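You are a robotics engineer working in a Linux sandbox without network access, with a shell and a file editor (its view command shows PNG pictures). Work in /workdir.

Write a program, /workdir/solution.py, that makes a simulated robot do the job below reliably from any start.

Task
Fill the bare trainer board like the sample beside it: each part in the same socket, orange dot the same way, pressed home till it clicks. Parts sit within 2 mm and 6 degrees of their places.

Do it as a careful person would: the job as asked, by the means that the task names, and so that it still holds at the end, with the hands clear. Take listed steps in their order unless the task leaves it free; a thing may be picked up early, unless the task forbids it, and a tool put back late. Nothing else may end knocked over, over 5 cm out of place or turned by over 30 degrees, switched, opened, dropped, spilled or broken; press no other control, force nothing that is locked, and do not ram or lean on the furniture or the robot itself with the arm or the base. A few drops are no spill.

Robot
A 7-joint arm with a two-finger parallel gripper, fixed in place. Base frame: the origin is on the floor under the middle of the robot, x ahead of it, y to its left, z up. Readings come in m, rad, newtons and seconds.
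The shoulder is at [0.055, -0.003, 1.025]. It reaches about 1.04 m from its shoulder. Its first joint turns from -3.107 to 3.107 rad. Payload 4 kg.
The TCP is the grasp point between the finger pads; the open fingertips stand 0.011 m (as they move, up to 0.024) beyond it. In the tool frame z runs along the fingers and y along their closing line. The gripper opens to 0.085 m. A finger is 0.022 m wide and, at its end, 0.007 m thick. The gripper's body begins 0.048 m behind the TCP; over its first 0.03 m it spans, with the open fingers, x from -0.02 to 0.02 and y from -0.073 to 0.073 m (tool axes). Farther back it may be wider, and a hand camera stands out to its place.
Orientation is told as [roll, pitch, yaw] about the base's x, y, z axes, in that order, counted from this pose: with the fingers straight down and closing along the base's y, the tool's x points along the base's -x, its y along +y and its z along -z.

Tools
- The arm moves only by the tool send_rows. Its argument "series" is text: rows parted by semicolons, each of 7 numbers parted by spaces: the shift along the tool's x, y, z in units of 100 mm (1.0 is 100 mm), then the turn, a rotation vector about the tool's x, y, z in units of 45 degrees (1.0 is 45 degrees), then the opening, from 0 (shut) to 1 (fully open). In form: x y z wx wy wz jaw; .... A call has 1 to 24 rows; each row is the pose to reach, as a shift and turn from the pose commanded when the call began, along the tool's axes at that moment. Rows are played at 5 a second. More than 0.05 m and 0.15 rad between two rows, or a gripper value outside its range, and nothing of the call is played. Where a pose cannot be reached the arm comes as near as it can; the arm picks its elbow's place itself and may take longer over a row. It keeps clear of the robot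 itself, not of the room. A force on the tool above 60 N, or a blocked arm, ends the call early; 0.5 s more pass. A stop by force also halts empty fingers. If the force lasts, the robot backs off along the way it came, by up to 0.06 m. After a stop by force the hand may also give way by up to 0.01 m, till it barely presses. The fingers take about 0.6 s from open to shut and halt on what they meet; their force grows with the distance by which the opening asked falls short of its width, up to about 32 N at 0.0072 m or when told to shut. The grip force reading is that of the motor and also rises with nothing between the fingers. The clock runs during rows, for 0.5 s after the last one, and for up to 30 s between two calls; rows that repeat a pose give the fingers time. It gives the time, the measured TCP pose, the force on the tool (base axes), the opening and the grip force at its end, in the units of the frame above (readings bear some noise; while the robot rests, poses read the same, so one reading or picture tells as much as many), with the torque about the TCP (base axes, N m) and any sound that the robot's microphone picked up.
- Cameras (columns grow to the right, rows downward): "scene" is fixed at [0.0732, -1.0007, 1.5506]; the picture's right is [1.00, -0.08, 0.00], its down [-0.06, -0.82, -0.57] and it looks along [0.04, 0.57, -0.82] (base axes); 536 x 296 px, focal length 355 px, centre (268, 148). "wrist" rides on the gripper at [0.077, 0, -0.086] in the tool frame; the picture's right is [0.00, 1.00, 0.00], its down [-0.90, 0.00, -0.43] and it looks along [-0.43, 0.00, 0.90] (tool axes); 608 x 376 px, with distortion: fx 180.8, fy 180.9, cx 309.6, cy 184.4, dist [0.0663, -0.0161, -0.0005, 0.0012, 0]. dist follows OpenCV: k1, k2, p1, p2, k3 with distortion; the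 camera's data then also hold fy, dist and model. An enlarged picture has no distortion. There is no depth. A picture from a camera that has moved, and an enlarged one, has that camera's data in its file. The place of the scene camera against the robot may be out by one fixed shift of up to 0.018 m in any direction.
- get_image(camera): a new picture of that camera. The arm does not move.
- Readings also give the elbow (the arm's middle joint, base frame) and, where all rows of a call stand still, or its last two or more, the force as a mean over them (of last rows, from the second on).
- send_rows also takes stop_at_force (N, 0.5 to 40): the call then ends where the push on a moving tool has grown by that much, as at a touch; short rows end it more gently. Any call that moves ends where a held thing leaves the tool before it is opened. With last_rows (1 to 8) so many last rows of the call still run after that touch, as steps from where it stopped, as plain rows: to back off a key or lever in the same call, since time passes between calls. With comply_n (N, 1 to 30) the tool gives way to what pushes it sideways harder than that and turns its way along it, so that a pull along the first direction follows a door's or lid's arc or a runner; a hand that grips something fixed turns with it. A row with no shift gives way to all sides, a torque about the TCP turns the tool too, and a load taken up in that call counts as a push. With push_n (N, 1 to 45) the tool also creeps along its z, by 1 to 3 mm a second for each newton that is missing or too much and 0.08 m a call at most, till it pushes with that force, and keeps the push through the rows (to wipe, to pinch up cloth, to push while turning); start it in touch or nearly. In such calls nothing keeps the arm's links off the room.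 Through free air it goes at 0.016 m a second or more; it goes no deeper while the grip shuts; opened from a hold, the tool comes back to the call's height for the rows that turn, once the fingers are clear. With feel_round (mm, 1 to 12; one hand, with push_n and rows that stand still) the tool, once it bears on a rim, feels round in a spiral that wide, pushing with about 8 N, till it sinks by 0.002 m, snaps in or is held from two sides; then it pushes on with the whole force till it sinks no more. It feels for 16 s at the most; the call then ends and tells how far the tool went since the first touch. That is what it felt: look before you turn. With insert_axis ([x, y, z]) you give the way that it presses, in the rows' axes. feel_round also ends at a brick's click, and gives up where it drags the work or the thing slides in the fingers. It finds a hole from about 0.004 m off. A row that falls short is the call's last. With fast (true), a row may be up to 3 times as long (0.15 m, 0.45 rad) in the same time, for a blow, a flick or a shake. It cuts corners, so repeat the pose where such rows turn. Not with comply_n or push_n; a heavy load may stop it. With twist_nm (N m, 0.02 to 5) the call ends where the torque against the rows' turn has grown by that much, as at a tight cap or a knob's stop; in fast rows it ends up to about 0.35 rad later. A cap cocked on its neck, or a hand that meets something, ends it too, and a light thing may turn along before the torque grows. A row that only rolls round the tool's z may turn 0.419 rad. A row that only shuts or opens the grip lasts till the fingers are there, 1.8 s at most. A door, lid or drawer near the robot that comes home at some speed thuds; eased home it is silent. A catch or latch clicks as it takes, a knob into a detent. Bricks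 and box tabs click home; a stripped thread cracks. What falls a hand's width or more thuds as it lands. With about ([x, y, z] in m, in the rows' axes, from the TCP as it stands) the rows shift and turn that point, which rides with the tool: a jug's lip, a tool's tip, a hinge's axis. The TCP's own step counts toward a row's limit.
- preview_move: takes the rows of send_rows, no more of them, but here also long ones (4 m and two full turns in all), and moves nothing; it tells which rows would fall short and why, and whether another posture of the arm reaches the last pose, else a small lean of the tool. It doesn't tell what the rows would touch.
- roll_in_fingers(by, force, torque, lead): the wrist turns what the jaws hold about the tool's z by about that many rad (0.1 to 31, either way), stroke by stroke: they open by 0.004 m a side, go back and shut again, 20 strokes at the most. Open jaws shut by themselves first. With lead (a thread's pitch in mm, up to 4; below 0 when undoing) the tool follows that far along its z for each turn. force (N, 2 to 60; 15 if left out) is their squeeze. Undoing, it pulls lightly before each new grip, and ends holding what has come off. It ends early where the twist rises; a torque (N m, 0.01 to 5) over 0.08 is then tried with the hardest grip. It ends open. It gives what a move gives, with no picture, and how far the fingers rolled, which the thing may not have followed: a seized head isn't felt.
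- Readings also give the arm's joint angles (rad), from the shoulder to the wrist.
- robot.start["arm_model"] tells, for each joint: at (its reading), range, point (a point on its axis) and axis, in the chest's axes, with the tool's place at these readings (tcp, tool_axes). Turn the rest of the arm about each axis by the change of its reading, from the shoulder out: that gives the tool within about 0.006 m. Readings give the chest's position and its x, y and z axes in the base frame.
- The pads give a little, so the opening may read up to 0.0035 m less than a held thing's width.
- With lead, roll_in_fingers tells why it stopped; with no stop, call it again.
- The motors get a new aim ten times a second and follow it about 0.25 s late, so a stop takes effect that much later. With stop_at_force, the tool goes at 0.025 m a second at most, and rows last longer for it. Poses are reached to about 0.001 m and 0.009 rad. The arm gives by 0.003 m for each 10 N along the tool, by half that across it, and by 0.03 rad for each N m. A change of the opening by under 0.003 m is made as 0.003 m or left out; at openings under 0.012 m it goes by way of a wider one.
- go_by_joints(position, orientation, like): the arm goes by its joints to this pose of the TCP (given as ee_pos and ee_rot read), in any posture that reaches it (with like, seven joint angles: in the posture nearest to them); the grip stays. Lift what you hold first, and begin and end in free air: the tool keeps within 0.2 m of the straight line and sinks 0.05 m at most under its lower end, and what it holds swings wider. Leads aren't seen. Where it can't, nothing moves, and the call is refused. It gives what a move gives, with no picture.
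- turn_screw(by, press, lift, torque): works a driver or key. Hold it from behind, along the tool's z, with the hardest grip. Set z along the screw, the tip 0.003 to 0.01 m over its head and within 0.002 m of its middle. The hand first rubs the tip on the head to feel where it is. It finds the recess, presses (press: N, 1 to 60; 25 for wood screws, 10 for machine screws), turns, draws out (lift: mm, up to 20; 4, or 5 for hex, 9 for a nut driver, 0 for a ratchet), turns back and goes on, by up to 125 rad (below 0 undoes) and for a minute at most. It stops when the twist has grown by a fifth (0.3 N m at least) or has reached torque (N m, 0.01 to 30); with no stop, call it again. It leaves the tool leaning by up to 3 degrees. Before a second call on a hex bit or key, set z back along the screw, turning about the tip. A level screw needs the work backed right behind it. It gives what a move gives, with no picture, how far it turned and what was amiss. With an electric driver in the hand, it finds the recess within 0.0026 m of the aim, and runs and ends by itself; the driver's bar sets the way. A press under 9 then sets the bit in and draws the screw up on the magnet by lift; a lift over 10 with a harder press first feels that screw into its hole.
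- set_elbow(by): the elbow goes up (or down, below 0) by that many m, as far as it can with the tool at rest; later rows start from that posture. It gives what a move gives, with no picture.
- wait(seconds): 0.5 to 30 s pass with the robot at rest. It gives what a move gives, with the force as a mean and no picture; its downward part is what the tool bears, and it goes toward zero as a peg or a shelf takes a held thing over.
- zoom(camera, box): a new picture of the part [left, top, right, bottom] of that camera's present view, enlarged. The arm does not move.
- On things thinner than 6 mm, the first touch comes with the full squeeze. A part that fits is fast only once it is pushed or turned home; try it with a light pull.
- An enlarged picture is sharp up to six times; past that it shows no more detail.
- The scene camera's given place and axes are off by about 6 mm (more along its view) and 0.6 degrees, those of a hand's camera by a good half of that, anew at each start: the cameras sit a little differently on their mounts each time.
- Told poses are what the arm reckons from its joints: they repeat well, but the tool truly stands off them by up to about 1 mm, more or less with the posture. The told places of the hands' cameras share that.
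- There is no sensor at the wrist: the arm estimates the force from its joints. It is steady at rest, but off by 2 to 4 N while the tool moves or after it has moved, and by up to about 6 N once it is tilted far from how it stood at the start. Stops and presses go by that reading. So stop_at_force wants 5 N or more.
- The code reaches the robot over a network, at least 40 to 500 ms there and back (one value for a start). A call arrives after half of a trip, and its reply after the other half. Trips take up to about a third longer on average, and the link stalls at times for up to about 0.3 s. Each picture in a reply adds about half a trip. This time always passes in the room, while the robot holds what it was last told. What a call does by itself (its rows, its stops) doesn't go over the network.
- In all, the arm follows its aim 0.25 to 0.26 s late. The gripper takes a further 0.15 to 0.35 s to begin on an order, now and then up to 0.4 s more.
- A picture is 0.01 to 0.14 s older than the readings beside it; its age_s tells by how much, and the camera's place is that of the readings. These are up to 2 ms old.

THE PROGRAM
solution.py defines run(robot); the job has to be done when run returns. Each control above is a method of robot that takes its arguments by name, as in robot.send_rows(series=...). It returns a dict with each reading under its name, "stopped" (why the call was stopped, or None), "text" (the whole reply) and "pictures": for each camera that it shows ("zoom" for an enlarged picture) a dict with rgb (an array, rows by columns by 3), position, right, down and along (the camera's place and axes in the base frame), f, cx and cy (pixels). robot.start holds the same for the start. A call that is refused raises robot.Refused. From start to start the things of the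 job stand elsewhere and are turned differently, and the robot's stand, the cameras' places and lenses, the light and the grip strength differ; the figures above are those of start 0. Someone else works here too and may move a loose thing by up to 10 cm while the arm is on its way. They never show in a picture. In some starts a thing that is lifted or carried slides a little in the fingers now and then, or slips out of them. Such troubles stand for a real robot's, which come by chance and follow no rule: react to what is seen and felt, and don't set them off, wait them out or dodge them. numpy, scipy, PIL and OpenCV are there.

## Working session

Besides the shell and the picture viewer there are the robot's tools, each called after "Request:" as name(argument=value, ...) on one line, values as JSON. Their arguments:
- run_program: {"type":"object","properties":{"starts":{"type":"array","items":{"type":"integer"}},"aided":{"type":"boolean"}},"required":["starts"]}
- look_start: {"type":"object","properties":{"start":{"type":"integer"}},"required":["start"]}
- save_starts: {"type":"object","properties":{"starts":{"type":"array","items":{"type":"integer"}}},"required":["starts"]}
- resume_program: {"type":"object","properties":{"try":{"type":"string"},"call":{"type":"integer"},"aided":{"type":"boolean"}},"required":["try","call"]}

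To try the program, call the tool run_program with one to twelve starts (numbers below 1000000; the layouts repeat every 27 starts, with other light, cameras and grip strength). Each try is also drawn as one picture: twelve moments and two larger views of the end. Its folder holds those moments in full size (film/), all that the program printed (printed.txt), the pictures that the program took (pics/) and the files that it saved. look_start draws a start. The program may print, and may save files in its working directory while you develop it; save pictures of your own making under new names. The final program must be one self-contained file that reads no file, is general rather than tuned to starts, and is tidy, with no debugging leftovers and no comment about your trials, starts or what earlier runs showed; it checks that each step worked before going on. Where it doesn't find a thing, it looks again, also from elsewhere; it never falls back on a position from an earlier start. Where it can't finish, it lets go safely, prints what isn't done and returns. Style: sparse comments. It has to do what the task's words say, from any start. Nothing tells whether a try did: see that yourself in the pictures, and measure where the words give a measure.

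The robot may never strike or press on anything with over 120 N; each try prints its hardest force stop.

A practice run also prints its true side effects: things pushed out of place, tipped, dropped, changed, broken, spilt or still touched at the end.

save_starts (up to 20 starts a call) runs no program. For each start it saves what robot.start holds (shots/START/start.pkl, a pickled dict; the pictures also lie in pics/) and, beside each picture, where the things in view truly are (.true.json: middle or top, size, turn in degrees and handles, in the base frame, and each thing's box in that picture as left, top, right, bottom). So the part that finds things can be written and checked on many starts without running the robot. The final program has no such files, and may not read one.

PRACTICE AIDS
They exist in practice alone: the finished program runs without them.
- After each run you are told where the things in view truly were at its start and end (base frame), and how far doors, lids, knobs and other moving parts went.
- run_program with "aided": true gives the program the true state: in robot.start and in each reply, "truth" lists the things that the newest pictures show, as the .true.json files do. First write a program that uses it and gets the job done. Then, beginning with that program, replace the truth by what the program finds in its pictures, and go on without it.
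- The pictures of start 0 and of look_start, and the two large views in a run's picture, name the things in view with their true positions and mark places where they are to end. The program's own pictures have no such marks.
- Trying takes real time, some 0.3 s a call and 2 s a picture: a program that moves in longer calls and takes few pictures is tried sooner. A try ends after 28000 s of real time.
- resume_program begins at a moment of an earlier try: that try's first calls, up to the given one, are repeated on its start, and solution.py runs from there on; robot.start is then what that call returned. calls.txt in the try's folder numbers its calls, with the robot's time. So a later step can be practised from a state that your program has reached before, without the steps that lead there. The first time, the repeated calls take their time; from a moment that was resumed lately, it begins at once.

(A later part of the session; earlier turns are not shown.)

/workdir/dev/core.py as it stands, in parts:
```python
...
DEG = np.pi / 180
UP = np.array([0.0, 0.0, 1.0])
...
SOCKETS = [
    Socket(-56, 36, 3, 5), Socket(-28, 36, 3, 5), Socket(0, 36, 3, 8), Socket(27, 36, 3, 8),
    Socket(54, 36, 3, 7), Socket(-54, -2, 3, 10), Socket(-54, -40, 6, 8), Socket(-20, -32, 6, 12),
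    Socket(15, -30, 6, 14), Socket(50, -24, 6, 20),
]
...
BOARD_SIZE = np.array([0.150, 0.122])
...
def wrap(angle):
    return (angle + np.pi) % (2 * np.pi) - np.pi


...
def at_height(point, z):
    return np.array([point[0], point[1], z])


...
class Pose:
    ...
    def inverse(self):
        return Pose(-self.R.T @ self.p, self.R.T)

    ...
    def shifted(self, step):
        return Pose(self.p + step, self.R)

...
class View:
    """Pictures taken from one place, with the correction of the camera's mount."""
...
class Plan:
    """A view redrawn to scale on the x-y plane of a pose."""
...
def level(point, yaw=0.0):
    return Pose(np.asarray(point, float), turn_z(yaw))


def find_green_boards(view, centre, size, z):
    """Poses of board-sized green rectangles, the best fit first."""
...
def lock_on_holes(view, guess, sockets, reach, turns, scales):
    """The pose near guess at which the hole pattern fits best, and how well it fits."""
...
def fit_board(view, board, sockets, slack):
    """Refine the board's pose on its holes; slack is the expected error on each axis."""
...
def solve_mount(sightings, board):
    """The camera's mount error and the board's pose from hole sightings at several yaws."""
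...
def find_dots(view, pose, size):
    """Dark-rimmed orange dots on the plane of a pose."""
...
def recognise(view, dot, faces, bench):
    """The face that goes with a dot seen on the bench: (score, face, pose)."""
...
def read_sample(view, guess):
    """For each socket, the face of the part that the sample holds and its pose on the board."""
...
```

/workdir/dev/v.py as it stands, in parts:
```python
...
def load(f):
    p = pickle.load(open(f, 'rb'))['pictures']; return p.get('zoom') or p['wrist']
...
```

```bash
cd /workdir; cat dev/c_hand.py; cat dev/x2.py; cat dev/x3.py; sed -n 45,70p runs/009_start0/calls.txt | cut -c1-220
```

```text
class Hand:
    """The arm, the gripper and the wrist camera."""

    def __init__(self, robot):
        self.robot = robot
        self.take(robot.start)
        self.pose = self.measured
        self.jaw = min(1.0, self.gap / FULL_OPENING)
        self.lens = robot.start["pictures"]["wrist"]
        self.shoulder = np.array(robot.start["chest position"]) + [*robot.start["arm_model"]["point"][0][:2], 0.0]
        self.fix = np.zeros(6)

    def take(self, reply):
        self.measured = Pose(np.array(reply["ee_pos"]),
                             Rotation.from_euler("xyz", reply["ee_rot"]).as_matrix() @ DOWN)
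        self.gap = reply["finger_gap"]
        self.force = np.array(reply["ft_force"])
        self.reply = reply

    def rows(self, poses, opening=None, **options):
        """Play rows through these poses; self.pose stays the origin of the next call."""
        if opening is not None:
            self.jaw = float(np.clip(opening / FULL_OPENING, 0, 1))
        lines = []
        for pose in poses:
            step = self.pose.inverse() @ pose
            numbers = [*step.p * 10, *Rotation.from_matrix(step.R).as_rotvec() / (45 * DEG), self.jaw]
            lines.append(" ".join("%.5f" % n for n in numbers))
        self.take(self.robot.send_rows(series="; ".join(lines), **options))
        miss = poses[-1].inverse() @ self.measured
        astray = np.linalg.norm(miss.p) > 0.012 or Rotation.from_matrix(miss.R).magnitude() > 0.05
        self.pose = self.measured if self.reply["stopped"] or astray else poses[-1]
        return self.reply["stopped"]

    def roll(self, pose):
        """How far the wrist is from the middle of its range."""
        return wrap(pose.yaw - np.pi - heading(pose.p - self.shoulder))

    def within_roll(self, pose):
        roll = self.roll(pose)
        return Pose(pose.p, turn_z(np.clip(roll, -ROLL_LIMIT, ROLL_LIMIT) - roll) @ pose.R)

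    def reaches(self, pose):
        return np.linalg.norm(pose.p - WRIST_TO_TCP * pose.R[:, 2] - self.shoulder) <= ARM_SPAN

    def leaned(self, pose):
        """The pose, leaned outward as far as the arm's span asks."""
        out = at_height(pose.p - self.shoulder, 0.0)
        across = np.cross(out, UP) / np.linalg.norm(out)
        for _ in range(120):
            if self.reaches(pose):
                break
            pose = Pose(pose.p, turn(across * 0.5 * DEG) @ pose.R)
        return pose

    def path(self, goal, stride):
        start = self.pose
        swing = wrap(heading(goal.p - self.shoulder) - heading(start.p - self.shoulder))
        spin = self.roll(goal) - self.roll(start) + swing
        lean = Rotation.from_matrix(goal.R @ (turn_z(spin) @ start.R).T).as_rotvec()
        n = int(max(np.linalg.norm(goal.p - start.p) / stride, (abs(spin) + np.linalg.norm(lean)) / 0.12)) + 1
        return [Pose(start.p + (goal.p - start.p) * t, turn(lean * t) @ turn_z(spin * t) @ start.R)
                for t in np.arange(1, n + 1) / n]

    def move(self, goal, opening=None, stride=0.035, **options):
        """Go straight to the goal; tells why the arm stopped short, if it did."""
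        poses = self.path(goal, stride) + [goal]
        for first in range(0, len(poses), 24):
            stopped = self.rows(poses[first:first + 24], opening, **options)
            if stopped:
                return stopped
        return None

    def grip(self, opening):
        self.rows([self.pose] * 4, opening)

    def look(self, points=None, grain=0.0):
        """A view of the points, in as many enlarged pictures as a pixel of that size asks."""
        if points is None:
            pictures = [self.robot.get_image(camera="wrist")["pictures"]["wrist"]]
        else:
            pictures = [self.robot.zoom(camera="wrist", box=box)["pictures"]["zoom"]
                        for box in self.tiles(points, grain)]
        view = View(pictures, self.fix)
        self.pose = view.tool
        return view

    def tiles(self, points, grain):
        local = (self.pose @ CAMERA_MOUNT).nudged(self.fix).inverse()(points)
        full = np.array(self.lens["rgb"].shape[1::-1], float)
        uv = np.clip(to_pixels(self.lens, local), 0, full)
        low, span = uv.min(0), np.ptp(uv, axis=0) + 1
        zoom = np.clip(np.linalg.norm(local.mean(0)) / self.lens["f"] / grain, 1.2, 6.0)
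        count = np.ceil(span / (0.88 * full / zoom) - 0.1).clip(1).astype(int)
        size = full * np.clip((span / count / (0.86 * full)).max(), 1 / 6, 0.85)
        for cell in np.ndindex(*count):
            middle = np.clip(low + (np.array(cell) + 0.5) * span / count, size / 2, full - size / 2)
            yield [int(round(v)) for v in (*(middle - size / 2), *(middle + size / 2))]

    def viewpoint(self, target, yaw, height):
        """The tool's pose from which the camera, this high, sees all round the target."""
        R = upright(yaw)
        pose = Pose(target + (UP + 0.18 * R[:, 0]) * height - R @ CAMERA_MOUNT.p, R)
        return self.leaned(self.within_roll(pose))


def rectangle(pose, size):
    return pose([[a * size[0] / 2, b * size[1] / 2, 0] for a in (-1, 0, 1) for b in (-1, 0, 1)])


import pickle
LOG = open('log.txt', 'w')
np.set_printoptions(precision=2, suppress=True, linewidth=170)
def log(*a): print(*a, file=LOG, flush=True)
GRASP = np.array([[0, 1, 0], [-1, 0, 0], [0, 0, -1.0]]).T @ np.eye(3)
def run(robot):
    hand = Hand(robot)
    scene = View([robot.start['pictures']['scene']])
    mid = scene.onto(scene.camera.p + scene.camera.R[:, 2], NOMINAL_BENCH)
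    spots = sorted(find_green_boards(scene, mid, 1.2, NOMINAL_BENCH + 0.017)[:2], key=lambda s: -s.p[0])
    board = level(at_height(spots[0].p + [0.008, -0.007, 0], 0.782)); sight = []
    for yaw in [0, 180, 90]:
        hand.move(hand.viewpoint(board.p, yaw * DEG, 0.17))
        v = hand.look(rectangle(board, BOARD_SIZE + .01), 0.3 * MM)
        b, q = lock_on_holes(v, board, SOCKETS, 0.014, np.arange(-1, 1.1, .5) * DEG, np.arange(.96, 1.041, .01))
        b, h, be = fit_board(v, b, SOCKETS, np.repeat([0.005, 0.02], 3)); sight.append((v.told, h, be))
    hand.fix, board, w = solve_mount(sight, board); log('cal', hand.fix * 1e3, board.p * 1e3, w * 1e3)
    zs = []
    for P in [board([0.11, 0.06, -0.022])]:
        hand.move(Pose(at_height(P, 0.84), upright(0)), 0.0)
        hand.move(Pose(P + UP * (TIP + 0.014), upright(0)))
        st = hand.move(Pose(P + UP * (TIP - 0.014), upright(0)), stride=0.0013, stop_at_force=5)
        log(hand.reply['text'][:330].replace('\n', ' | ')); v = hand.look(); log('touch', v.tool.p * 1e3, (v.tool.p[2] - TIP) * 1e3); zs.append(v.tool.p[2] - TIP)
        hand.move(hand.pose.shifted(UP * 0.06))
    bench = zs[0]; dz = bench + SOCKET_TOP - board.p[2]; board = board.shifted(UP * dz); hand.fix[:3] += sight[0][0].R.T @ (UP * dz)
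    hand.move(hand.viewpoint(spots[1].p + [0.008, -0.007, 0], 90 * DEG, 0.18), 0.085)
    v = hand.look(rectangle(spots[1].shifted(np.array([0.008, -0.007, 0.01])), BOARD_SIZE + .02), 0.2 * MM)
    L = read_sample(v, find_green_boards(v, spots[1].p, 0.3, 0.777)[0].shifted(UP * 0.005))
    log([(f.kind.name[:5], round(p.yaw / DEG) % 360, round(float(colour_gap(f.colour, f.kind.colour)), 2)) for f, p in L])
    pickle.dump((hand.fix, (board.p, board.R), bench, v.pictures), open('cal.pkl', 'wb'))
    for i, (x, y, yw), offs in [(2, (0.245, -0.613, -79), [(0, 0)]),
                                (7, (0.313, -0.502, 159), None),
                                (3, (0.262, -0.584, 84), [(3.5, 0), (2.8, 0), (2.1, 0), (1.5, 0), (1, 0), (0, 0)]),
                                (9, (0.313, -0.502, 159), [(0, 0)]), (6, (0.259, -0.514, 153), [(0, 0)])]:
        if offs is None: continue
        face, place = L[i]; kind = face.kind; H = kind.height * MM
        part = level([x, y, bench + H], (yw + 180) * DEG)
        def grasp(part): return Pose(at_height(part.p, bench + 0.004 + TIP), upright(part.yaw + np.pi / 2))
        hand.move(hand.within_roll(grasp(part).shifted(UP * 0.05)), kind.width * MM + 0.012)
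        t = [t for t in robot.get_image(camera='scene')['truth'] if t['name'].endswith(kind.name) or t['name'].startswith(kind.name[:5])][0]
        part = level([*t['centre'][:2], bench + H], (t['yaw'] + 180) * DEG)
        hand.move(hand.within_roll(grasp(part).shifted(UP * 0.05)))
        hand.move(hand.within_roll(grasp(part).shifted(UP * 0.025)))
        v = hand.look(part(outline(kind, 0.008)), 1.0)
        d = min(find_dots(v, part, 0.08), key=lambda d: np.linalg.norm(d - part(dot_of(kind))))
        d = centre_dot(v, level(d)); q, part = face.search(v, d, np.arange(0, 360, 3) * DEG); log('---', kind.name, q, part.p * 1e3, part.yaw / DEG)
        hand.move(hand.within_roll(grasp(part))); hand.grip(0.0); log('grip', hand.gap, hand.reply['grasp_force'], hand.force)
        v = hand.look(part(outline(kind, 0.004)), 1.0)
        d = centre_dot(v, level(part(dot_of(kind)))); q, part = face.search(v, d, [part.yaw])
        held = v.tool.inverse() @ part; log('held', q, held.p * 1e3, wrap(part.yaw + np.pi / 2 - v.tool.yaw) / DEG)
        held = Pose(np.zeros(3), upright(np.pi / 2).T); held.p = v.tool.inverse()(d) - held.R @ dot_of(kind)
        hand.move(hand.pose.shifted(UP * 0.05))
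        goal = board @ place @ held.inverse()
        hand.move(goal.shifted(UP * 0.028)); hand.move(goal.shifted(UP * 0.018))
        v = hand.look(np.vstack([(hand.pose @ held)(outline(kind, 0.004)), board(socket_holes([SOCKETS[i]]))]), 1.0)
        d2 = centre_dot(v, v.tool @ held @ level(dot_of(kind))); log('dot moved', (v.tool.inverse()(d2) - held(dot_of(kind))) * 1e3)
        v = hand.look(rectangle(board @ place, (0.09, 0.06)), 1.0)
        b, h, be = fit_board(v, board, SOCKETS, np.r_[[0.001] * 3, [0.002] * 3]); log('board', len(h), (b.p - board.p) * 1e3)
        goal = b @ place @ held.inverse()
        for ox, oy in offs:
            g = goal.shifted(np.array([ox, oy, 0]) * MM)
            hand.move(g.shifted(UP * 0.006)); v = hand.look((hand.pose @ held)(outline(kind, 0.008)), 1.0); log('off', ox, oy, 'at', (v.tool.p - goal.p) * 1e3, hand.force)
            hand.move(g.shifted(UP * 0.005))
            for z in [3.5, 2.0, 0.5, -1.0] + ([-2.5, -3.5, -4.5, -5.5, -6.5, -8] if (ox, oy) == (0, 0) else []):
                hand.rows([g.shifted(UP * z * MM)] * 3)
                log('    z', z, (hand.measured.p - goal.p) * 1e3, hand.force, hand.reply['stopped'], {k: v for k, v in hand.reply.items() if k not in robot.start and 'allow' not in k})
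            if (ox, oy) == (0, 0): break
        hand.rows([hand.pose.shifted(UP * 0.0)]); hand.move(g.shifted(UP * 0.0)); hand.grip(kind.width * MM + 0.006); hand.move(g.shifted(UP * 0.03))
        v = hand.look((b @ place)(outline(kind, 0.01)), 1.0); d = centre_dot(v, b @ place @ level(dot_of(kind)))
        log('final', None if d is None else (d - (b @ place)(dot_of(kind))) * 1e3)
        hand.move(g.shifted(UP * 0.05))
def run(robot):
    np.set_printoptions(precision=1, suppress=True)
    print(list(robot.start.keys()))
    for k in range(12):
        r = robot.send_rows(series='0 0 0.015 0 0 0 0; 0 0 0.015 0 0 0 0; 0 0 0.015 0 0 0 0')
        print(r['ee_pos'], r['ft_force'], r['stopped'], {k: v for k, v in r.items() if k not in ('text','time','ee_pos','ee_rot','ft_force','moment','finger_gap','grasp_force','joint angles','elbow','chest position','chest axes','truth','pictures','stopped','mean force') and 'allow' not in k})
        if r['ft_force'][2] > 38: break
    print(r['text'][-300:])
    robot.zoom(camera='wrist', box=[259, 200, 360, 263])
45 56.6 s send_rows
46 56.8 s zoom
47 57.8 s send_rows
48 59.0 s send_rows
49 60.2 s send_rows
50 61.4 s send_rows
51 62.6 s send_rows
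52 63.9 s send_rows
53 65.1 s send_rows
54 66.3 s send_rows
55 67.5 s send_rows
56 68.7 s send_rows
57 69.9 s send_rows
58 70.7 s send_rows
59 71.8 s send_rows
60 73.6 s send_rows
61 74.6 s send_rows
62 74.7 s zoom
63 75.8 s send_rows
64 79.4 s send_rows
65 79.5 s get_image
66 80.8 s send_rows
67 81.8 s send_rows
68 81.9 s zoom
69 83.2 s send_rows
70 85.2 s send_rows
```

Request:
resume_program(try="009_start0", call=57, aided=true)

```text
start 0: the program ran to its end; ended at 84 s after 12 calls; force stops 0; side effects: trainer base is still touched; trainer relay is still touched; picture: runs/010_start0/film.png
truly, at the start (base frame, m): white ceramic chip middle [0.313, -0.502, 0.766], turned 159.0 degrees; purple boot chip middle [0.198, -0.569, 0.766], turned -69.0 degrees; black carrier chip middle [0.335, -0.651, 0.766], turned 54.0 degrees; battery module middle [0.259, -0.514, 0.767], turned 153.0 degrees; lamp bar middle [0.083, -0.764, 0.767], turned 175.0 degrees; clock oscillator middle [0.236, -0.697, 0.767], turned 64.0 degrees; switch block middle [0.31, -0.562, 0.767], turned 84.0 degrees; tape relay middle [0.245, -0.613, 0.767], turned -79.0 degrees; digit display middle [0.286, -0.644, 0.767], turned -7.0 degrees; digit display middle [0.214, -0.747, 0.767], turned 47.0 degrees; bare trainer board middle [0.04, -0.585, 0.771], turned 180.0 degrees; debug probe middle [0.346, -0.728, 0.764], turned 180.0 degrees
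truly, at the end (base frame, m): white ceramic chip middle [0.313, -0.502, 0.766], turned 159.0 degrees; purple boot chip middle [0.198, -0.569, 0.766], turned -69.0 degrees; black carrier chip middle [0.335, -0.651, 0.766], turned 54.0 degrees; battery module middle [0.259, -0.514, 0.767], turned 153.0 degrees; lamp bar middle [0.083, -0.764, 0.767], turned 175.0 degrees; clock oscillator middle [0.236, -0.697, 0.767], turned 64.0 degrees; switch block middle [0.31, -0.562, 0.767], turned 84.0 degrees; tape relay middle [0.042, -0.549, 0.785], turned -180.0 degrees; digit display middle [0.286, -0.644, 0.767], turned -7.0 degrees; digit display middle [0.214, -0.747, 0.767], turned 47.0 degrees; bare trainer board middle [0.04, -0.585, 0.771], turned 180.0 degrees; flux brush middle [0.04, -0.719, 0.766], turned 180.0 degrees; finished sample board middle [-0.153, -0.566, 0.776], turned 175.0 degrees; dead logic chip middle [-0.07, -0.745, 0.768], turned 175.0 degrees; scrap tray middle [-0.09, -0.745, 0.77], turned 180.0 degrees; dead logic chip middle [-0.09, -0.747, 0.768], turned -179.0 degrees
['stopped', 'text', 'time', 'ee_pos', 'ee_rot', 'ft_force', 'mean force', 'moment', 'finger_gap', 'grasp_force', 'joint angles', 'elbow', "joints allow a turn about the tool's z of", 'chest position', 'chest axes', 'truth', 'pictures', 'arm_model']
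[0.0407, -0.5495, 0.8066] [0.0, 5.4, 18.4] None {}
[0.0408, -0.5491, 0.8058] [-0.5, 6.5, 20.7] None {'heard': 'snap'}
[0.0408, -0.5491, 0.8058] [-0.6, 6.5, 22.1] None {}
[0.0408, -0.5491, 0.8058] [-0.6, 7.8, 25.4] None {}
[0.0408, -0.5491, 0.8058] [-0.6, 8.5, 27.1] None {}
[0.0409, -0.5491, 0.8057] [-0.6, 9.8, 30.4] None {}
[0.0409, -0.5491, 0.8057] [-0.7, 10.4, 32.1] None {}
[0.0407, -0.5494, 0.8043] [0.2, 10.7, 33.3] None {}
[0.0406, -0.5494, 0.8041] [0.1, 12.1, 35.6] None {}
[0.0406, -0.5494, 0.804] [0.1, 12.6, 37.2] None {}
[0.0407, -0.5501, 0.803] [-0.1, 13.6, 39.2] None {}
: 0.0121
grasp_force: 32.3
joint angles: [-1.765, 0.846, -0.283, 1.428, 0.271, 0.906, -0.169]
elbow: [-0.0059, -0.3071, 1.305]
joints allow a turn about the tool's z of: [3.84, -3.84]
chest position: [-0.0002, 0.001, 1.0247]
chest axes: [[1.0, 0.0, 0.0001], [0.0, 1.0, -0.001], [-0.0001, 0.001, 1.0]]
```

```bash
cd /workdir; cat runs/009_start0/log.txt | cut -c1-200 | head -40
```

```text
cal [ 3.68  2.48  1.24 -0.63  2.33  1.14] [  41.02 -585.14  785.72] 0.3370534552240639
time: 30.8 | ee_pos: [0.1504, -0.5251, 0.7834] | ee_rot: [0.0, 0.0, 0.002] | ft_force: [-0.4, -0.2, 0.9] | moment: [0.0, -0.02, 0.12] | finger_gap: 0.0 | grasp_force: 26.2 | joint angles: [-1.354, 0.8
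touch [ 150.84 -524.9   783.43] 759.4330923089999
[('digit', 0, 0.15), ('digit', 0, 0.16), ('relay', 0, 0.48), ('switc', 0, 0.41), ('oscil', 0, 0.15), ('lamp ', 0, 0.18), ('batte', 0, 0.19), ('black', 0, 0.06), ('purpl', 0, 0.16), ('white', 0, 0.1)]
--- relay 0.67676145 [ 244.64 -613.38  772.43] -258.99999999999994
grip 0.0124 31.6 [ 0.1  1.  -0.2]
held 0.48060942 [-0.25  0.25 14.86] 0.6028626283992179
dot moved [-0.02  0.06  0.  ]
board 62 [-0.16  0.45 -0.2 ]
off 0 0 at [-0.13  0.1   5.82] [-0.4  0.8  0.2]
    z 3.5 [-0.13 -0.62  3.02] [-0.2  0.2  1.4] None {'mean force': [-0.13, 0.2, 1.05]}
    z 2.0 [-0.33 -0.52  1.92] [-0.7 -0.8  0.7] None {'mean force': [-0.68, -0.79, 0.65]}
    z 0.5 [ 0.07 -0.42  0.72] [-0.1 -0.4  2.7] None {'mean force': [-0.03, -0.16, 2.77]}
    z -1.0 [ 0.07 -0.42  0.62] [0.  0.3 5.1] None {'mean force': [0.0, 0.4, 5.03]}
    z -2.5 [ 0.07 -0.42  0.62] [0.  1.6 8.4] None {'mean force': [0.02, 1.59, 8.23]}
    z -3.5 [ 0.07 -0.42  0.52] [ 0.   2.2 10.1] None {'mean force': [0.0, 2.25, 10.02]}
    z -4.5 [ 0.07 -0.42  0.52] [ 0.   2.8 11.8] None {'mean force': [0.03, 2.87, 11.67]}
    z -5.5 [ 0.07 -0.42  0.52] [ 0.1  2.8 11.8] None {'mean force': [0.07, 2.85, 11.83]}
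    z -6.5 [ 0.07 -0.42  0.52] [ 0.1  3.4 13.5] None {'mean force': [0.08, 3.48, 13.47]}
    z -8 [ 0.07 -0.42  0.42] [ 0.   4.8 16.8] None {'mean force': [0.04, 4.81, 16.88]}
final [0.1  0.18 0.  ]
--- switch block 0.7567898 [ 310.12 -562.07  772.43] -95.24999999999997
grip 0.0124 31.6 [-0.3  0.6  0.1]
held 0.08842212 [-0.27  0.26 14.93] 0.8993887204251432
dot moved [0.03 0.08 0.  ]
board 33 [-0.25  0.06 -0.3 ]
off 3.5 0 at [ 3.1  -0.23  5.92] [ 0.2 -0.8 -0.3]
    z 3.5 [4.04 0.38 3.57] [-1.   0.5 -0.4] None {'mean force': [-1.11, 0.36, -0.57]}
    z 2.0 [3.74 0.18 2.37] [0.4 1.  1.3] None {'mean force': [0.34, 1.0, 0.55]}
    z 0.5 [3.74 0.18 2.37] [0.4 1.7 3.8] None {'mean force': [0.41, 1.68, 3.69]}
    z -1.0 [3.74 0.08 2.27] [0.4 2.2 5.5] None {'mean force': [0.41, 2.24, 5.43]}
off 2.8 0 at [3.2  0.42 6.24] [ 0.2  0.  -1.8]
    z 3.5 [ 2.44 -0.32  3.17] [-0.8  1.3  0.4] None {'mean force': [-0.75, 1.23, 0.29]}
    z 2.0 [ 2.34 -0.52  2.57] [-1.1  2.1  3.6] None {'mean force': [-1.17, 2.02, 2.98]}
    z 0.5 [ 2.34 -0.52  2.57] [-1.2  2.8  5.4] None {'mean force': [-1.19, 2.77, 5.47]}
    z -1.0 [ 2.34 -0.52  2.57] [-1.2  4.   8.8] None {'mean force': [-1.2, 4.03, 8.77]}
off 2.1 0 at [ 1.66 -0.4   5.64] [-0.1  1.3 -0.7]
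    z 3.5 [1.54 0.08 4.17] [ 0.4 -0.1 -1.1] None {'mean force': [0.39, -0.1, -1.13]}
    z 2.0 [0.74 0.18 1.97] [-1.3  0.2  0.2] None {'mean force': [-0.69, 0.02, 0.26]}
    z 0.5 [0.84 0.08 1.87] [-2.1  0.6  1.5] None {'mean force': [-2.02, 0.66, 1.68]}
```

View /workdir/runs/010_start0/film.png

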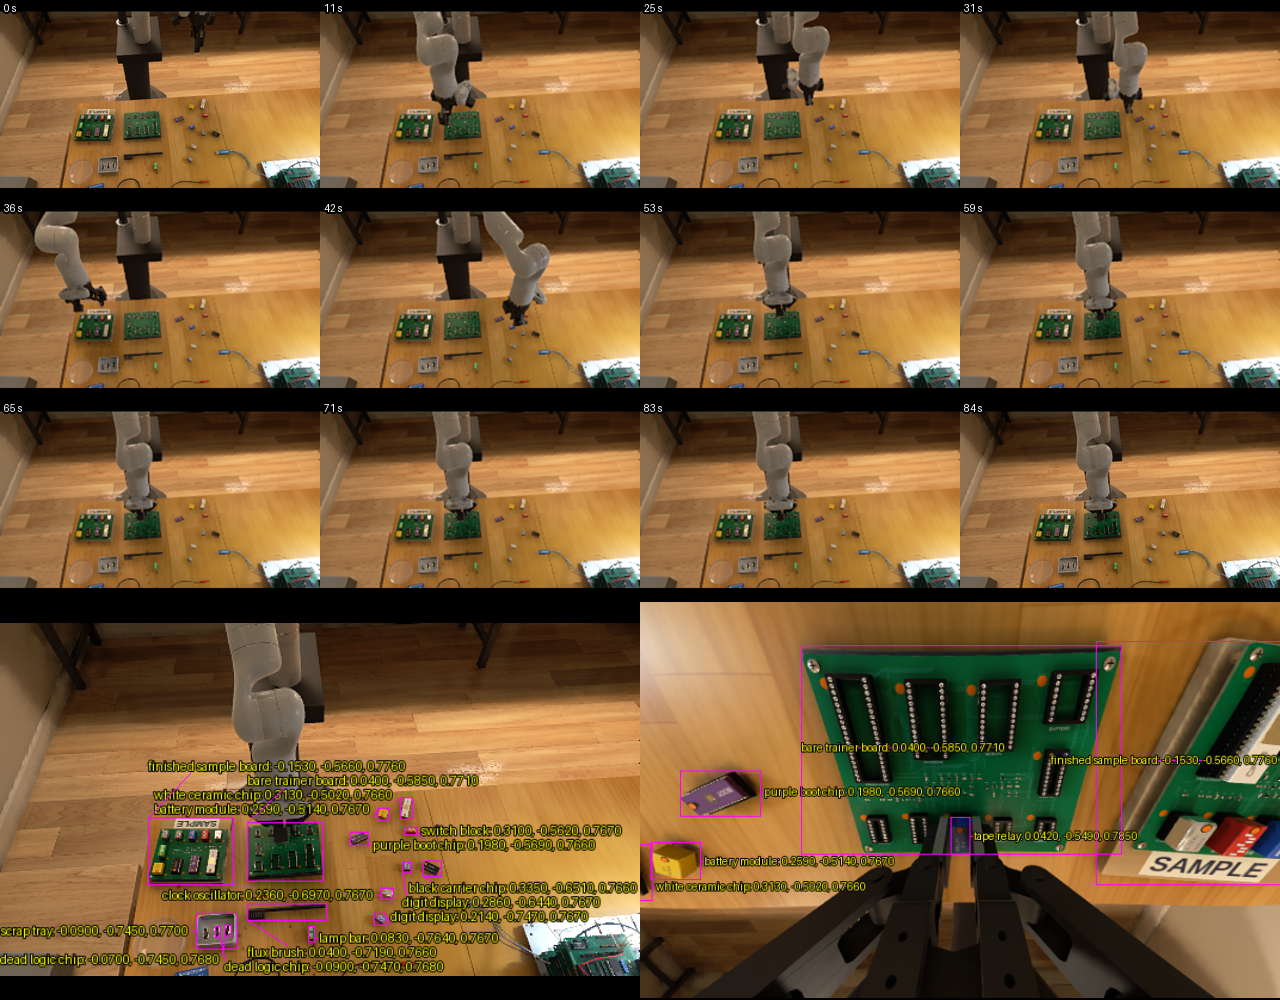

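```bash
cd /workdir; ls runs/010_start0 runs/010_start0/* | head -40; cat runs/010_start0/printed.txt | tail -30 | cut -c1-200; cat dev/t4.py; ls shots/0 shots/0/pics
```

```text
runs/010_start0/calls.txt
runs/010_start0/film.png
runs/010_start0/printed.txt
runs/010_start0/solution.py

runs/010_start0:
calls.txt
film
film.png
pics
printed.txt
solution.py

runs/010_start0/film:
00_0s.png
01_11s.png
02_25s.png
03_31s.png
04_36s.png
05_42s.png
06_53s.png
07_59s.png
08_65s.png
09_71s.png
10_83s.png
11_84s.png

runs/010_start0/pics:
083_zoom.json
083_zoom.png
['stopped', 'text', 'time', 'ee_pos', 'ee_rot', 'ft_force', 'mean force', 'moment', 'finger_gap', 'grasp_force', 'joint angles', 'elbow', "joints allow a turn about the tool's z of", 'chest position',
[0.0407, -0.5495, 0.8066] [0.0, 5.4, 18.4] None {}
[0.0408, -0.5491, 0.8058] [-0.5, 6.5, 20.7] None {'heard': 'snap'}
[0.0408, -0.5491, 0.8058] [-0.6, 6.5, 22.1] None {}
[0.0408, -0.5491, 0.8058] [-0.6, 7.8, 25.4] None {}
[0.0408, -0.5491, 0.8058] [-0.6, 8.5, 27.1] None {}
[0.0409, -0.5491, 0.8057] [-0.6, 9.8, 30.4] None {}
[0.0409, -0.5491, 0.8057] [-0.7, 10.4, 32.1] None {}
[0.0407, -0.5494, 0.8043] [0.2, 10.7, 33.3] None {}
[0.0406, -0.5494, 0.8041] [0.1, 12.1, 35.6] None {}
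[0.0406, -0.5494, 0.804] [0.1, 12.6, 37.2] None {}
[0.0407, -0.5501, 0.803] [-0.1, 13.6, 39.2] None {}
: 0.0121
grasp_force: 32.3
joint angles: [-1.765, 0.846, -0.283, 1.428, 0.271, 0.906, -0.169]
elbow: [-0.0059, -0.3071, 1.305]
joints allow a turn about the tool's z of: [3.84, -3.84]
chest position: [-0.0002, 0.001, 1.0247]
chest axes: [[1.0, 0.0, 0.0001], [0.0, 1.0, -0.001], [-0.0001, 0.001, 1.0]]
from core import *
import pickle,json,time,sys
np.set_printoptions(precision=2,suppress=True,linewidth=170)
for s in [0,3,5,7,12,13]:
    t0=time.time()
    D=pickle.load(open(f'../runs/007_start{s}/D.pkl','rb'))
    sight=[]; board=None; sc=[]
    for k in range(4):
        v=View(D[f'b{k}'])
        if board is None:
            g=find_green_boards(v,D['spots'][0][0],0.3,0.777)[0].shifted(UP*0.005)
            c=[lock_on_holes(v,g@level([0,0,0],f),SOCKETS,0.006,np.arange(-2,2.1,.5)*DEG,np.arange(.94,1.061,.01)) for f in (0,np.pi)]
            b,q=max(c,key=lambda x:x[1]); sc+= [round(float(x[1]),3) for x in c]; board=b
        else:
            b,q=lock_on_holes(v,board,SOCKETS,0.014,np.arange(-1,1.1,.5)*DEG,np.arange(.98,1.021,.01)); sc.append(round(float(q),3))
        b,h,be=fit_board(v,b,SOCKETS,np.repeat([0.005,0.02],3)); sight.append((v.told,h,be)); sc.append((len(h),round(float(bearing_error(v.camera,b(h),be).std()*1e3),3)))
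    fix,board,w=solve_mount(sight,board)
    # stand-in for the touch
    dz=0.782-board.p[2]; board=board.shifted(UP*dz); fix[:3]+=sight[0][0].R.T@(UP*dz)
    print(s,sc,'fix',fix*1e3,board.p*1e3,round(board.yaw/DEG,2),round(w*1e3,2),round(time.time()-t0,1))
    v=View(D['s'],fix); g=find_green_boards(v,D['spots'][1][0],0.3,0.777)[0].shifted(UP*0.005)
    L=read_sample(v,g)
    if L is None: print('no sample'); continue
    print('   ',[(f.kind.name[:5],round(p.yaw/DEG)%360,round(float(colour_gap(f.colour,f.kind.colour)),2)) for f,p in L],round(time.time()-t0,1))
    faces=[f for f,p in L][1:]
    T=json.load(open(f'../shots/{s}/pics/000_scene.true.json'))['things'][:10]
    pickle.dump((fix,board,L),open(f'cal{s}.pkl','wb'))
    for k in range(2):
        v=View(D[f't{k}'],fix); dots=find_dots(v,level(at_height(v.camera.p,0.7725)),(0.3,0.4)); out=[];junk=[]
        for d in dots:
            if np.all(np.abs(board.inverse()(d)[:2])<BOARD_SIZE/2): continue
            q,f,p=recognise(v,d,faces,0.76)
            if f is None: continue
            t=min(T,key=lambda t:np.linalg.norm(np.array(t['centre'][:2])-d[:2]))
            if np.linalg.norm(np.array(t['centre'][:2])-d[:2])<0.03:
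                out.append(f"{t['name'][:5]}/{f.kind.name[:5]} {q:.2f} {np.linalg.norm(p.p[:2]-t['centre'][:2])*1e3:.1f} {wrap(p.yaw-t['yaw']*DEG-np.pi)/DEG:.0f}")
            else: junk.append(round(float(q),2))
        print('   ',len(dots),'; '.join(out),'junk',sorted(junk)[-4:],round(time.time()-t0,1))
shots/0:
pics
start.pkl

shots/0/pics:
000_scene.json
000_scene.png
000_scene.true.json
000_wrist.json
000_wrist.png
000_wrist.true.json
```

```bash
cd /workdir/dev; cat x1.py | tail -32 | cut -c1-200; cat > t6.py <<'E'
from core import *
import pickle,json,time,sys
np.set_printoptions(precision=2,suppress=True,linewidth=170)
fix0,b0,bench,pics=pickle.load(open('../runs/009_start0/cal.pkl','rb'))
v=View(pics,fix0); L=read_sample(v,find_green_boards(v,np.array([-0.153,-0.566,0.777]),0.3,0.777)[0].shifted(UP*0.005))
faces=[f for f,p in L][1:]
ims=[]
for s in [0,3,5,7,12,13]:
    t0=time.time()
    D=pickle.load(open(f'../runs/007_start{s}/D.pkl','rb'))
    sight=[]; board=None
    for k in range(4):
        v=View(D[f'b{k}'])
        if board is None:
            g=find_green_boards(v,D['spots'][0][0],0.3,0.777)[0].shifted(UP*0.005)
            c=[lock_on_holes(v,g@level([0,0,0],f),SOCKETS,0.006,np.arange(-2,2.1,.5)*DEG,np.arange(.94,1.061,.01)) for f in (0,np.pi)]
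            b,q=max(c,key=lambda x:x[1]); board=b
        else:
            b,q=lock_on_holes(v,board,SOCKETS,0.014,np.arange(-1,1.1,.5)*DEG,np.arange(.98,1.021,.01))
        b,h,be=fit_board(v,b,SOCKETS,np.repeat([0.005,0.02],3)); sight.append((v.told,h,be))
    fix,board,w=solve_mount(sight,board)
    dz=0.7815-board.p[2]; board=board.shifted(UP*dz); fix[:3]+=sight[0][0].R.T@(UP*dz)
    pickle.dump((fix,board),open(f'cal{s}.pkl','wb'))
    T=json.load(open(f'../shots/{s}/pics/000_scene.true.json'))['things'][:10]
    for k in range(2):
        v=View(D[f't{k}'],fix); dots=find_dots(v,level(at_height(v.camera.p,0.7725)),(0.3,0.4)); out=[];junk=[]
        ims.append(Plan(v,level(at_height(v.camera.p,0.76)),(0.4,0.4),0.001).rgb[::-1].astype(np.uint8))
        for d in dots:
            if np.all(np.abs(board.inverse()(d)[:2])<BOARD_SIZE/2): continue
            q,f,p=recognise(v,d,faces,0.76)
            if f is None: continue
            t=min(T,key=lambda t:np.linalg.norm(np.array(t['centre'][:2])-d[:2]))
            if np.linalg.norm(np.array(t['centre'][:2])-d[:2])<0.03:
                out.append(f"{t['name'][:5]}/{f.kind.name[:5]} {q:.2f} {np.linalg.norm(p.p[:2]-t['centre'][:2])*1e3:.1f} {wrap(p.yaw-t['yaw']*DEG-np.pi)/DEG:.0f}")
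            else: junk.append(round(float(q),2))
        print(s,len(D[f't{k}']),len(dots),'; '.join(out),'junk',sorted(junk)[-4:],round(time.time()-t0,1))
cv2.imwrite('/tmp/m.png',np.vstack([np.hstack(ims[i*4:i*4+4]) for i in range(3)])[...,::-1])
E
python3 t6.py
```

```text
    scene = View([robot.start['pictures']['scene']])
    mid = scene.onto(scene.camera.p + scene.camera.R[:, 2], NOMINAL_BENCH)
    spots = find_green_boards(scene, mid, 1.2, NOMINAL_BENCH + 0.017)
    print([(s.p.round(3), round(s.yaw, 2)) for s in spots])
    c = spots[0].p
    hand.move(hand.viewpoint(c, 90 * DEG, 0.33))
    v = hand.look(); D['over'] = v.pictures
    spots = find_green_boards(v, c, 0.8, c[2])
    print([(s.p.round(3), round(s.yaw, 2)) for s in spots])
    spots = sorted(spots[:2], key=lambda s: -s.p[0])
    D['spots'] = [(s.p, s.R) for s in spots]
    c = spots[0].p
    for k, yaw in enumerate([0, 90, 180, -60]):
        hand.move(hand.viewpoint(c, yaw * DEG, 0.17))
        v = hand.look(rectangle(level(c), (0.19, 0.19)), 0.5 * MM); D[f'bo{k}'] = v.pictures
        g = find_green_boards(v, c, 0.3, c[2])[0]
        D[f'b{k}'] = hand.look(rectangle(g, BOARD_SIZE), 0.3 * MM).pictures
        e = hand.pose.inverse() @ v.told; print('   mount', e.p.round(4), Rotation.from_matrix(e.R).as_rotvec().round(4))
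        print(len(D[f'bo{k}']), len(D[f'b{k}']), g.p, g.yaw, hand.reply['joint angles'])
    c = spots[1].p
    hand.move(hand.viewpoint(c, 0, 0.19, 0.0))
    v = hand.look(rectangle(level(c), (0.19, 0.19)), 0.6 * MM); D['so'] = v.pictures
    g = find_green_boards(v, c, 0.3, c[2])[0]
    D['s'] = hand.look(rectangle(g.shifted(UP * 0.014), BOARD_SIZE), 0.2 * MM).pictures
    c = at_height(g.p * 0 + spots[0].p, 0.773)
    for k, dx in enumerate([0.07, 0.28]):
        t = c + [dx, -0.05, 0]
        hand.move(hand.viewpoint(t, 90 * DEG, 0.27, 0.0))
        D[f't{k}'] = hand.look(rectangle(level(t), (0.26, 0.36)), 0.4 * MM).pictures
        print(len(D['s']), len(D[f't{k}']), hand.pose.tilt)
    D['truth'] = robot.get_image(camera='scene').get('truth')
    pickle.dump(D, open('D.pkl', 'wb'))
0 6 14 clock/oscil 0.86 0.2 0; tape /relay 0.77 0.7 0; purpl/purpl 0.88 0.4 0; batte/batte 0.56 0.8 1 junk [] 19.5
0 6 8 clock/oscil 0.75 1.2 0; black/black 0.82 0.3 0; digit/digit 0.86 0.1 1; tape /relay 0.70 0.5 0; purpl/purpl 0.85 0.9 0; switc/switc 0.88 0.2 1; white/white 0.80 0.8 -0; batte/batte 0.63 1.1 1 junk [] 38.5
3 6 18 batte/batte 0.95 0.8 -1; lamp /lamp  0.89 0.8 -1; tape /relay 0.75 0.7 -0; digit/digit 0.90 0.8 0; white/white 0.92 1.2 -1; black/black 0.87 0.5 -1; purpl/purpl 0.87 1.5 -0; switc/switc 0.85 0.8 -1 junk [] 26.1
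3 6 3 tape /relay 0.69 0.6 -0; white/white 0.93 0.4 -1; purpl/purpl 0.88 0.7 -0 junk [] 35.0
5 6 15 white/white 0.77 0.6 -0; lamp /lamp  0.74 1.0 0; black/black 0.72 0.4 -1; batte/batte 0.53 1.0 -1; purpl/purpl 0.32 1.6 0 junk [] 20.6
5 6 7 white/white 0.76 0.7 -0; lamp /lamp  0.81 0.7 0; black/black 0.72 0.3 -0; switc/switc 0.87 0.8 -0; batte/batte 0.67 0.8 -0; digit/digit 0.84 0.9 0; digit/digit 0.74 0.5 0 junk [] 36.8
7 6 16 digit/digit 0.87 0.6 -0; lamp /lamp  0.87 0.3 -0; purpl/purpl 0.92 0.6 -1; batte/batte 0.73 0.7 0; switc/switc 0.03 7.3 111; switc/switc 0.88 0.3 -0 junk [] 22.8
7 6 11 digit/digit 0.89 0.4 0; white/white 0.85 0.2 -0; clock/oscil 0.67 0.4 -0; purpl/purpl 0.88 0.4 0; black/digit -0.12 12.0 -3; black/black 0.80 0.7 -1; batte/batte 0.76 0.6 0; digit/digit 0.88 0.6 0; tape /relay 0.81 0.7 -1; switc/switc -0.20 17.5 118; switc/switc 0.89 0.2 -0 junk [] 46.9
12 6 15 lamp /lamp  0.88 2.1 -0; digit/digit 0.85 2.1 -0; black/black 0.81 1.5 0; tape /relay 0.74 2.1 -0; batte/batte 0.67 2.1 1 junk [] 20.0
12 6 8 lamp /lamp  0.76 1.8 0; black/black 0.78 1.1 0; white/white 0.79 1.8 -1; switc/switc 0.89 1.5 0; switc/switc -0.02 8.5 110; tape /relay 0.78 1.6 -1; digit/digit 0.86 1.6 0; batte/batte 0.44 1.4 0 junk [] 38.6
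13 6 15 lamp /lamp  0.89 0.5 1; tape /relay 0.71 0.4 -1; digit/digit 0.90 0.9 -0; white/white 0.81 0.8 -0; clock/oscil 0.77 0.5 -0 junk [] 20.4
13 6 8 lamp /lamp  0.85 0.7 0; batte/batte 0.90 0.4 0; switc/switc 0.84 0.7 -1; digit/digit 0.93 1.1 0; white/white 0.85 1.0 -0; digit/digit 0.91 1.0 0; clock/oscil 0.61 0.6 -0; purpl/purpl 0.54 1.0 0 junk [] 40.4
```

View /tmp/m.png

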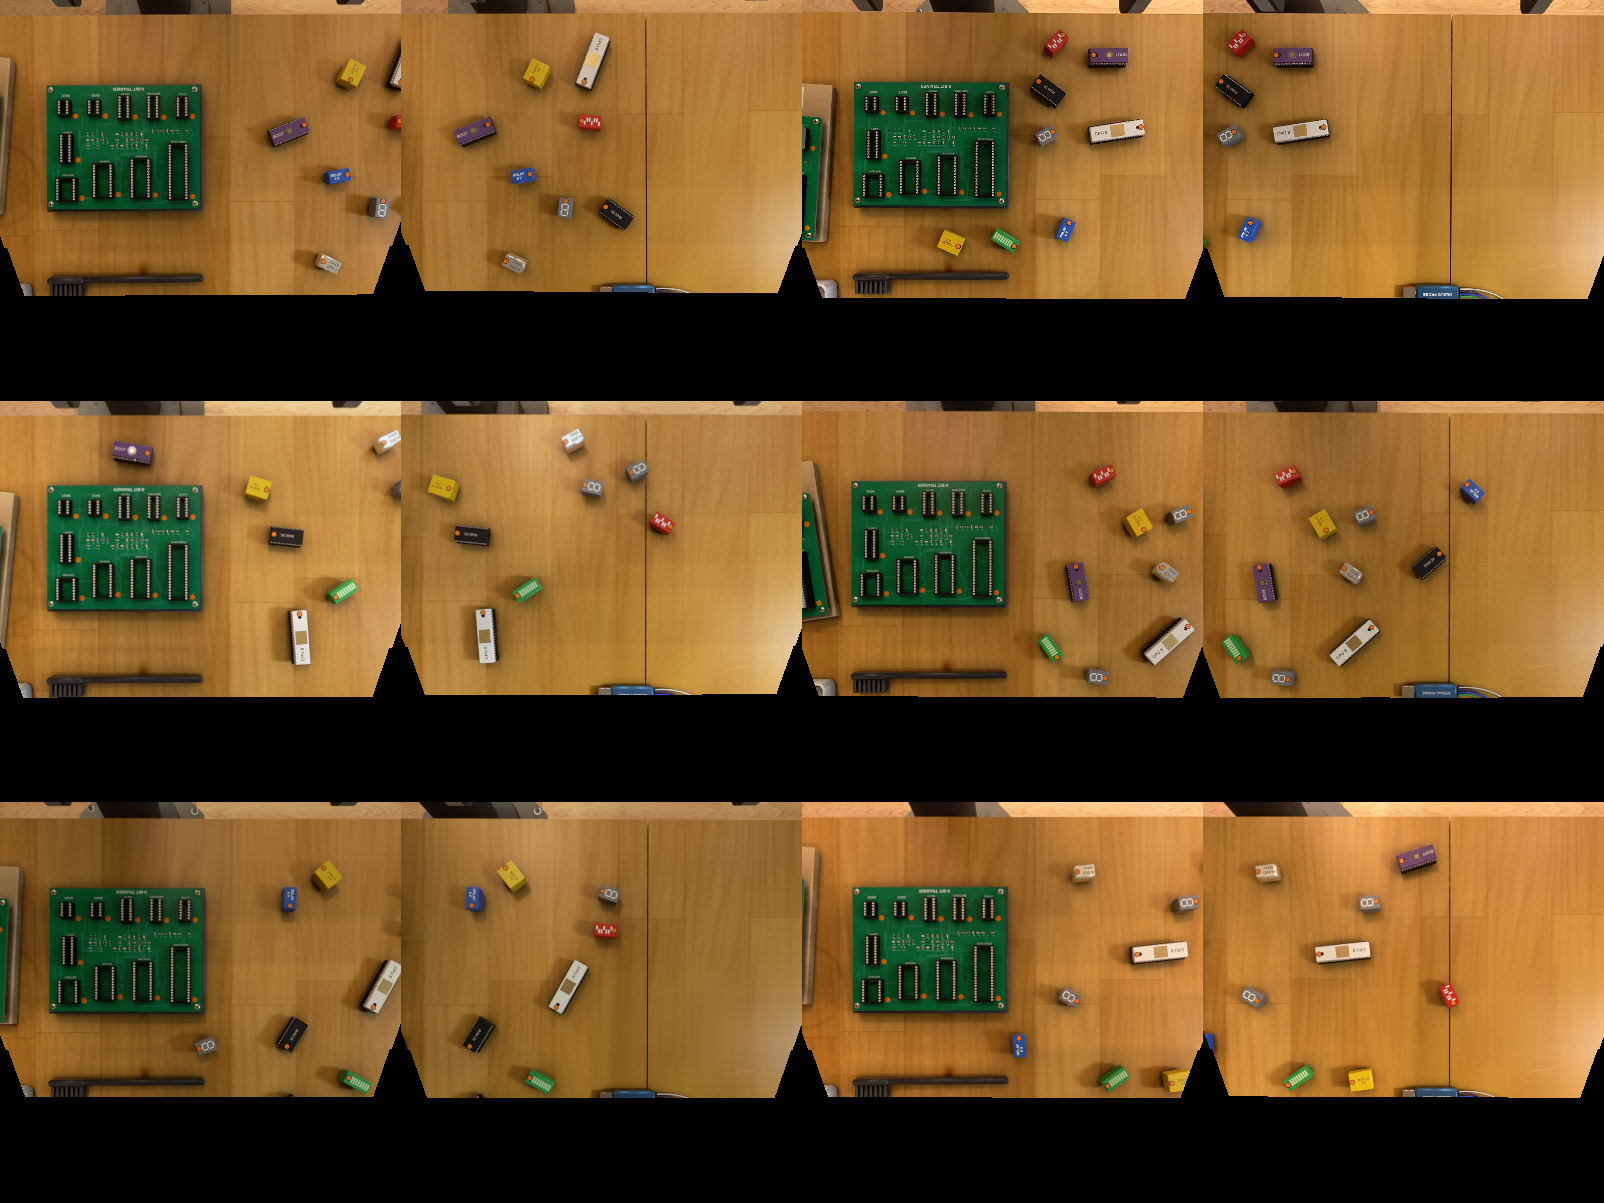

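```bash
cd /workdir; python3 - <<'E'
import json,numpy as np
for s in [0,5]:
    T=json.load(open(f'shots/{s}/pics/000_scene.true.json'))['things']
    for t in T[9:]: print(s,{k:(v if k!='box' else None) for k,v in t.items() if k!='box'})
E
python3 - <<'E'
import cv2
a=[cv2.resize(cv2.imread(f'/workdir/shots/{s}/pics/000_scene.png'),None,fx=1.5,fy=1.5) for s in (1,2,6,9)]
import numpy as np
cv2.imwrite('/tmp/m.png',np.vstack([np.hstack(a[:2]),np.hstack(a[2:])]))
E
```

```text
0 {'name': 'digit display', 'centre': [0.214, -0.747, 0.767], 'size': [0.013, 0.019, 0.013], 'yaw': 47.0, 'tilt': 0, 'foot_top_z': [0.76, 0.773]}
0 {'name': 'bare trainer board', 'centre': [0.04, -0.585, 0.771], 'size': [0.15, 0.122, 0.022], 'yaw': 180.0, 'tilt': 0, 'foot_top_z': [0.76, 0.782]}
0 {'name': 'debug probe', 'centre': [0.346, -0.728, 0.764], 'size': [0.054, 0.016, 0.008], 'yaw': 180.0, 'tilt': 0, 'foot_top_z': [0.76, 0.768]}
5 {'name': 'digit display', 'centre': [0.456, -0.511, 0.767], 'size': [0.013, 0.019, 0.013], 'yaw': 117.0, 'tilt': 0, 'foot_top_z': [0.76, 0.773]}
5 {'name': 'finished sample board', 'centre': [-0.051, -0.6, 0.776], 'size': [0.15, 0.153, 0.032], 'yaw': 175.0, 'tilt': 0, 'foot_top_z': [0.76, 0.792]}
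5 {'name': 'bare trainer board', 'centre': [0.14, -0.585, 0.771], 'size': [0.15, 0.122, 0.022], 'yaw': 180.0, 'tilt': 0, 'foot_top_z': [0.76, 0.782]}
5 {'name': 'dead logic chip', 'centre': [-0.01, -0.749, 0.768], 'size': [0.008, 0.019, 0.007], 'yaw': -173.0, 'tilt': 0, 'foot_top_z': [0.764, 0.771]}
5 {'name': 'dead logic chip', 'centre': [0.01, -0.747, 0.768], 'size': [0.008, 0.019, 0.007], 'yaw': -179.0, 'tilt': 0, 'foot_top_z': [0.764, 0.771]}
5 {'name': 'scrap tray', 'centre': [0.01, -0.745, 0.77], 'size': [0.07, 0.056, 0.02], 'yaw': 180.0, 'tilt': 0, 'foot_top_z': [0.76, 0.78]}
5 {'name': 'dead logic chip', 'centre': [0.03, -0.745, 0.768], 'size': [0.008, 0.019, 0.007], 'yaw': 175.0, 'tilt': 0, 'foot_top_z': [0.764, 0.771]}
```

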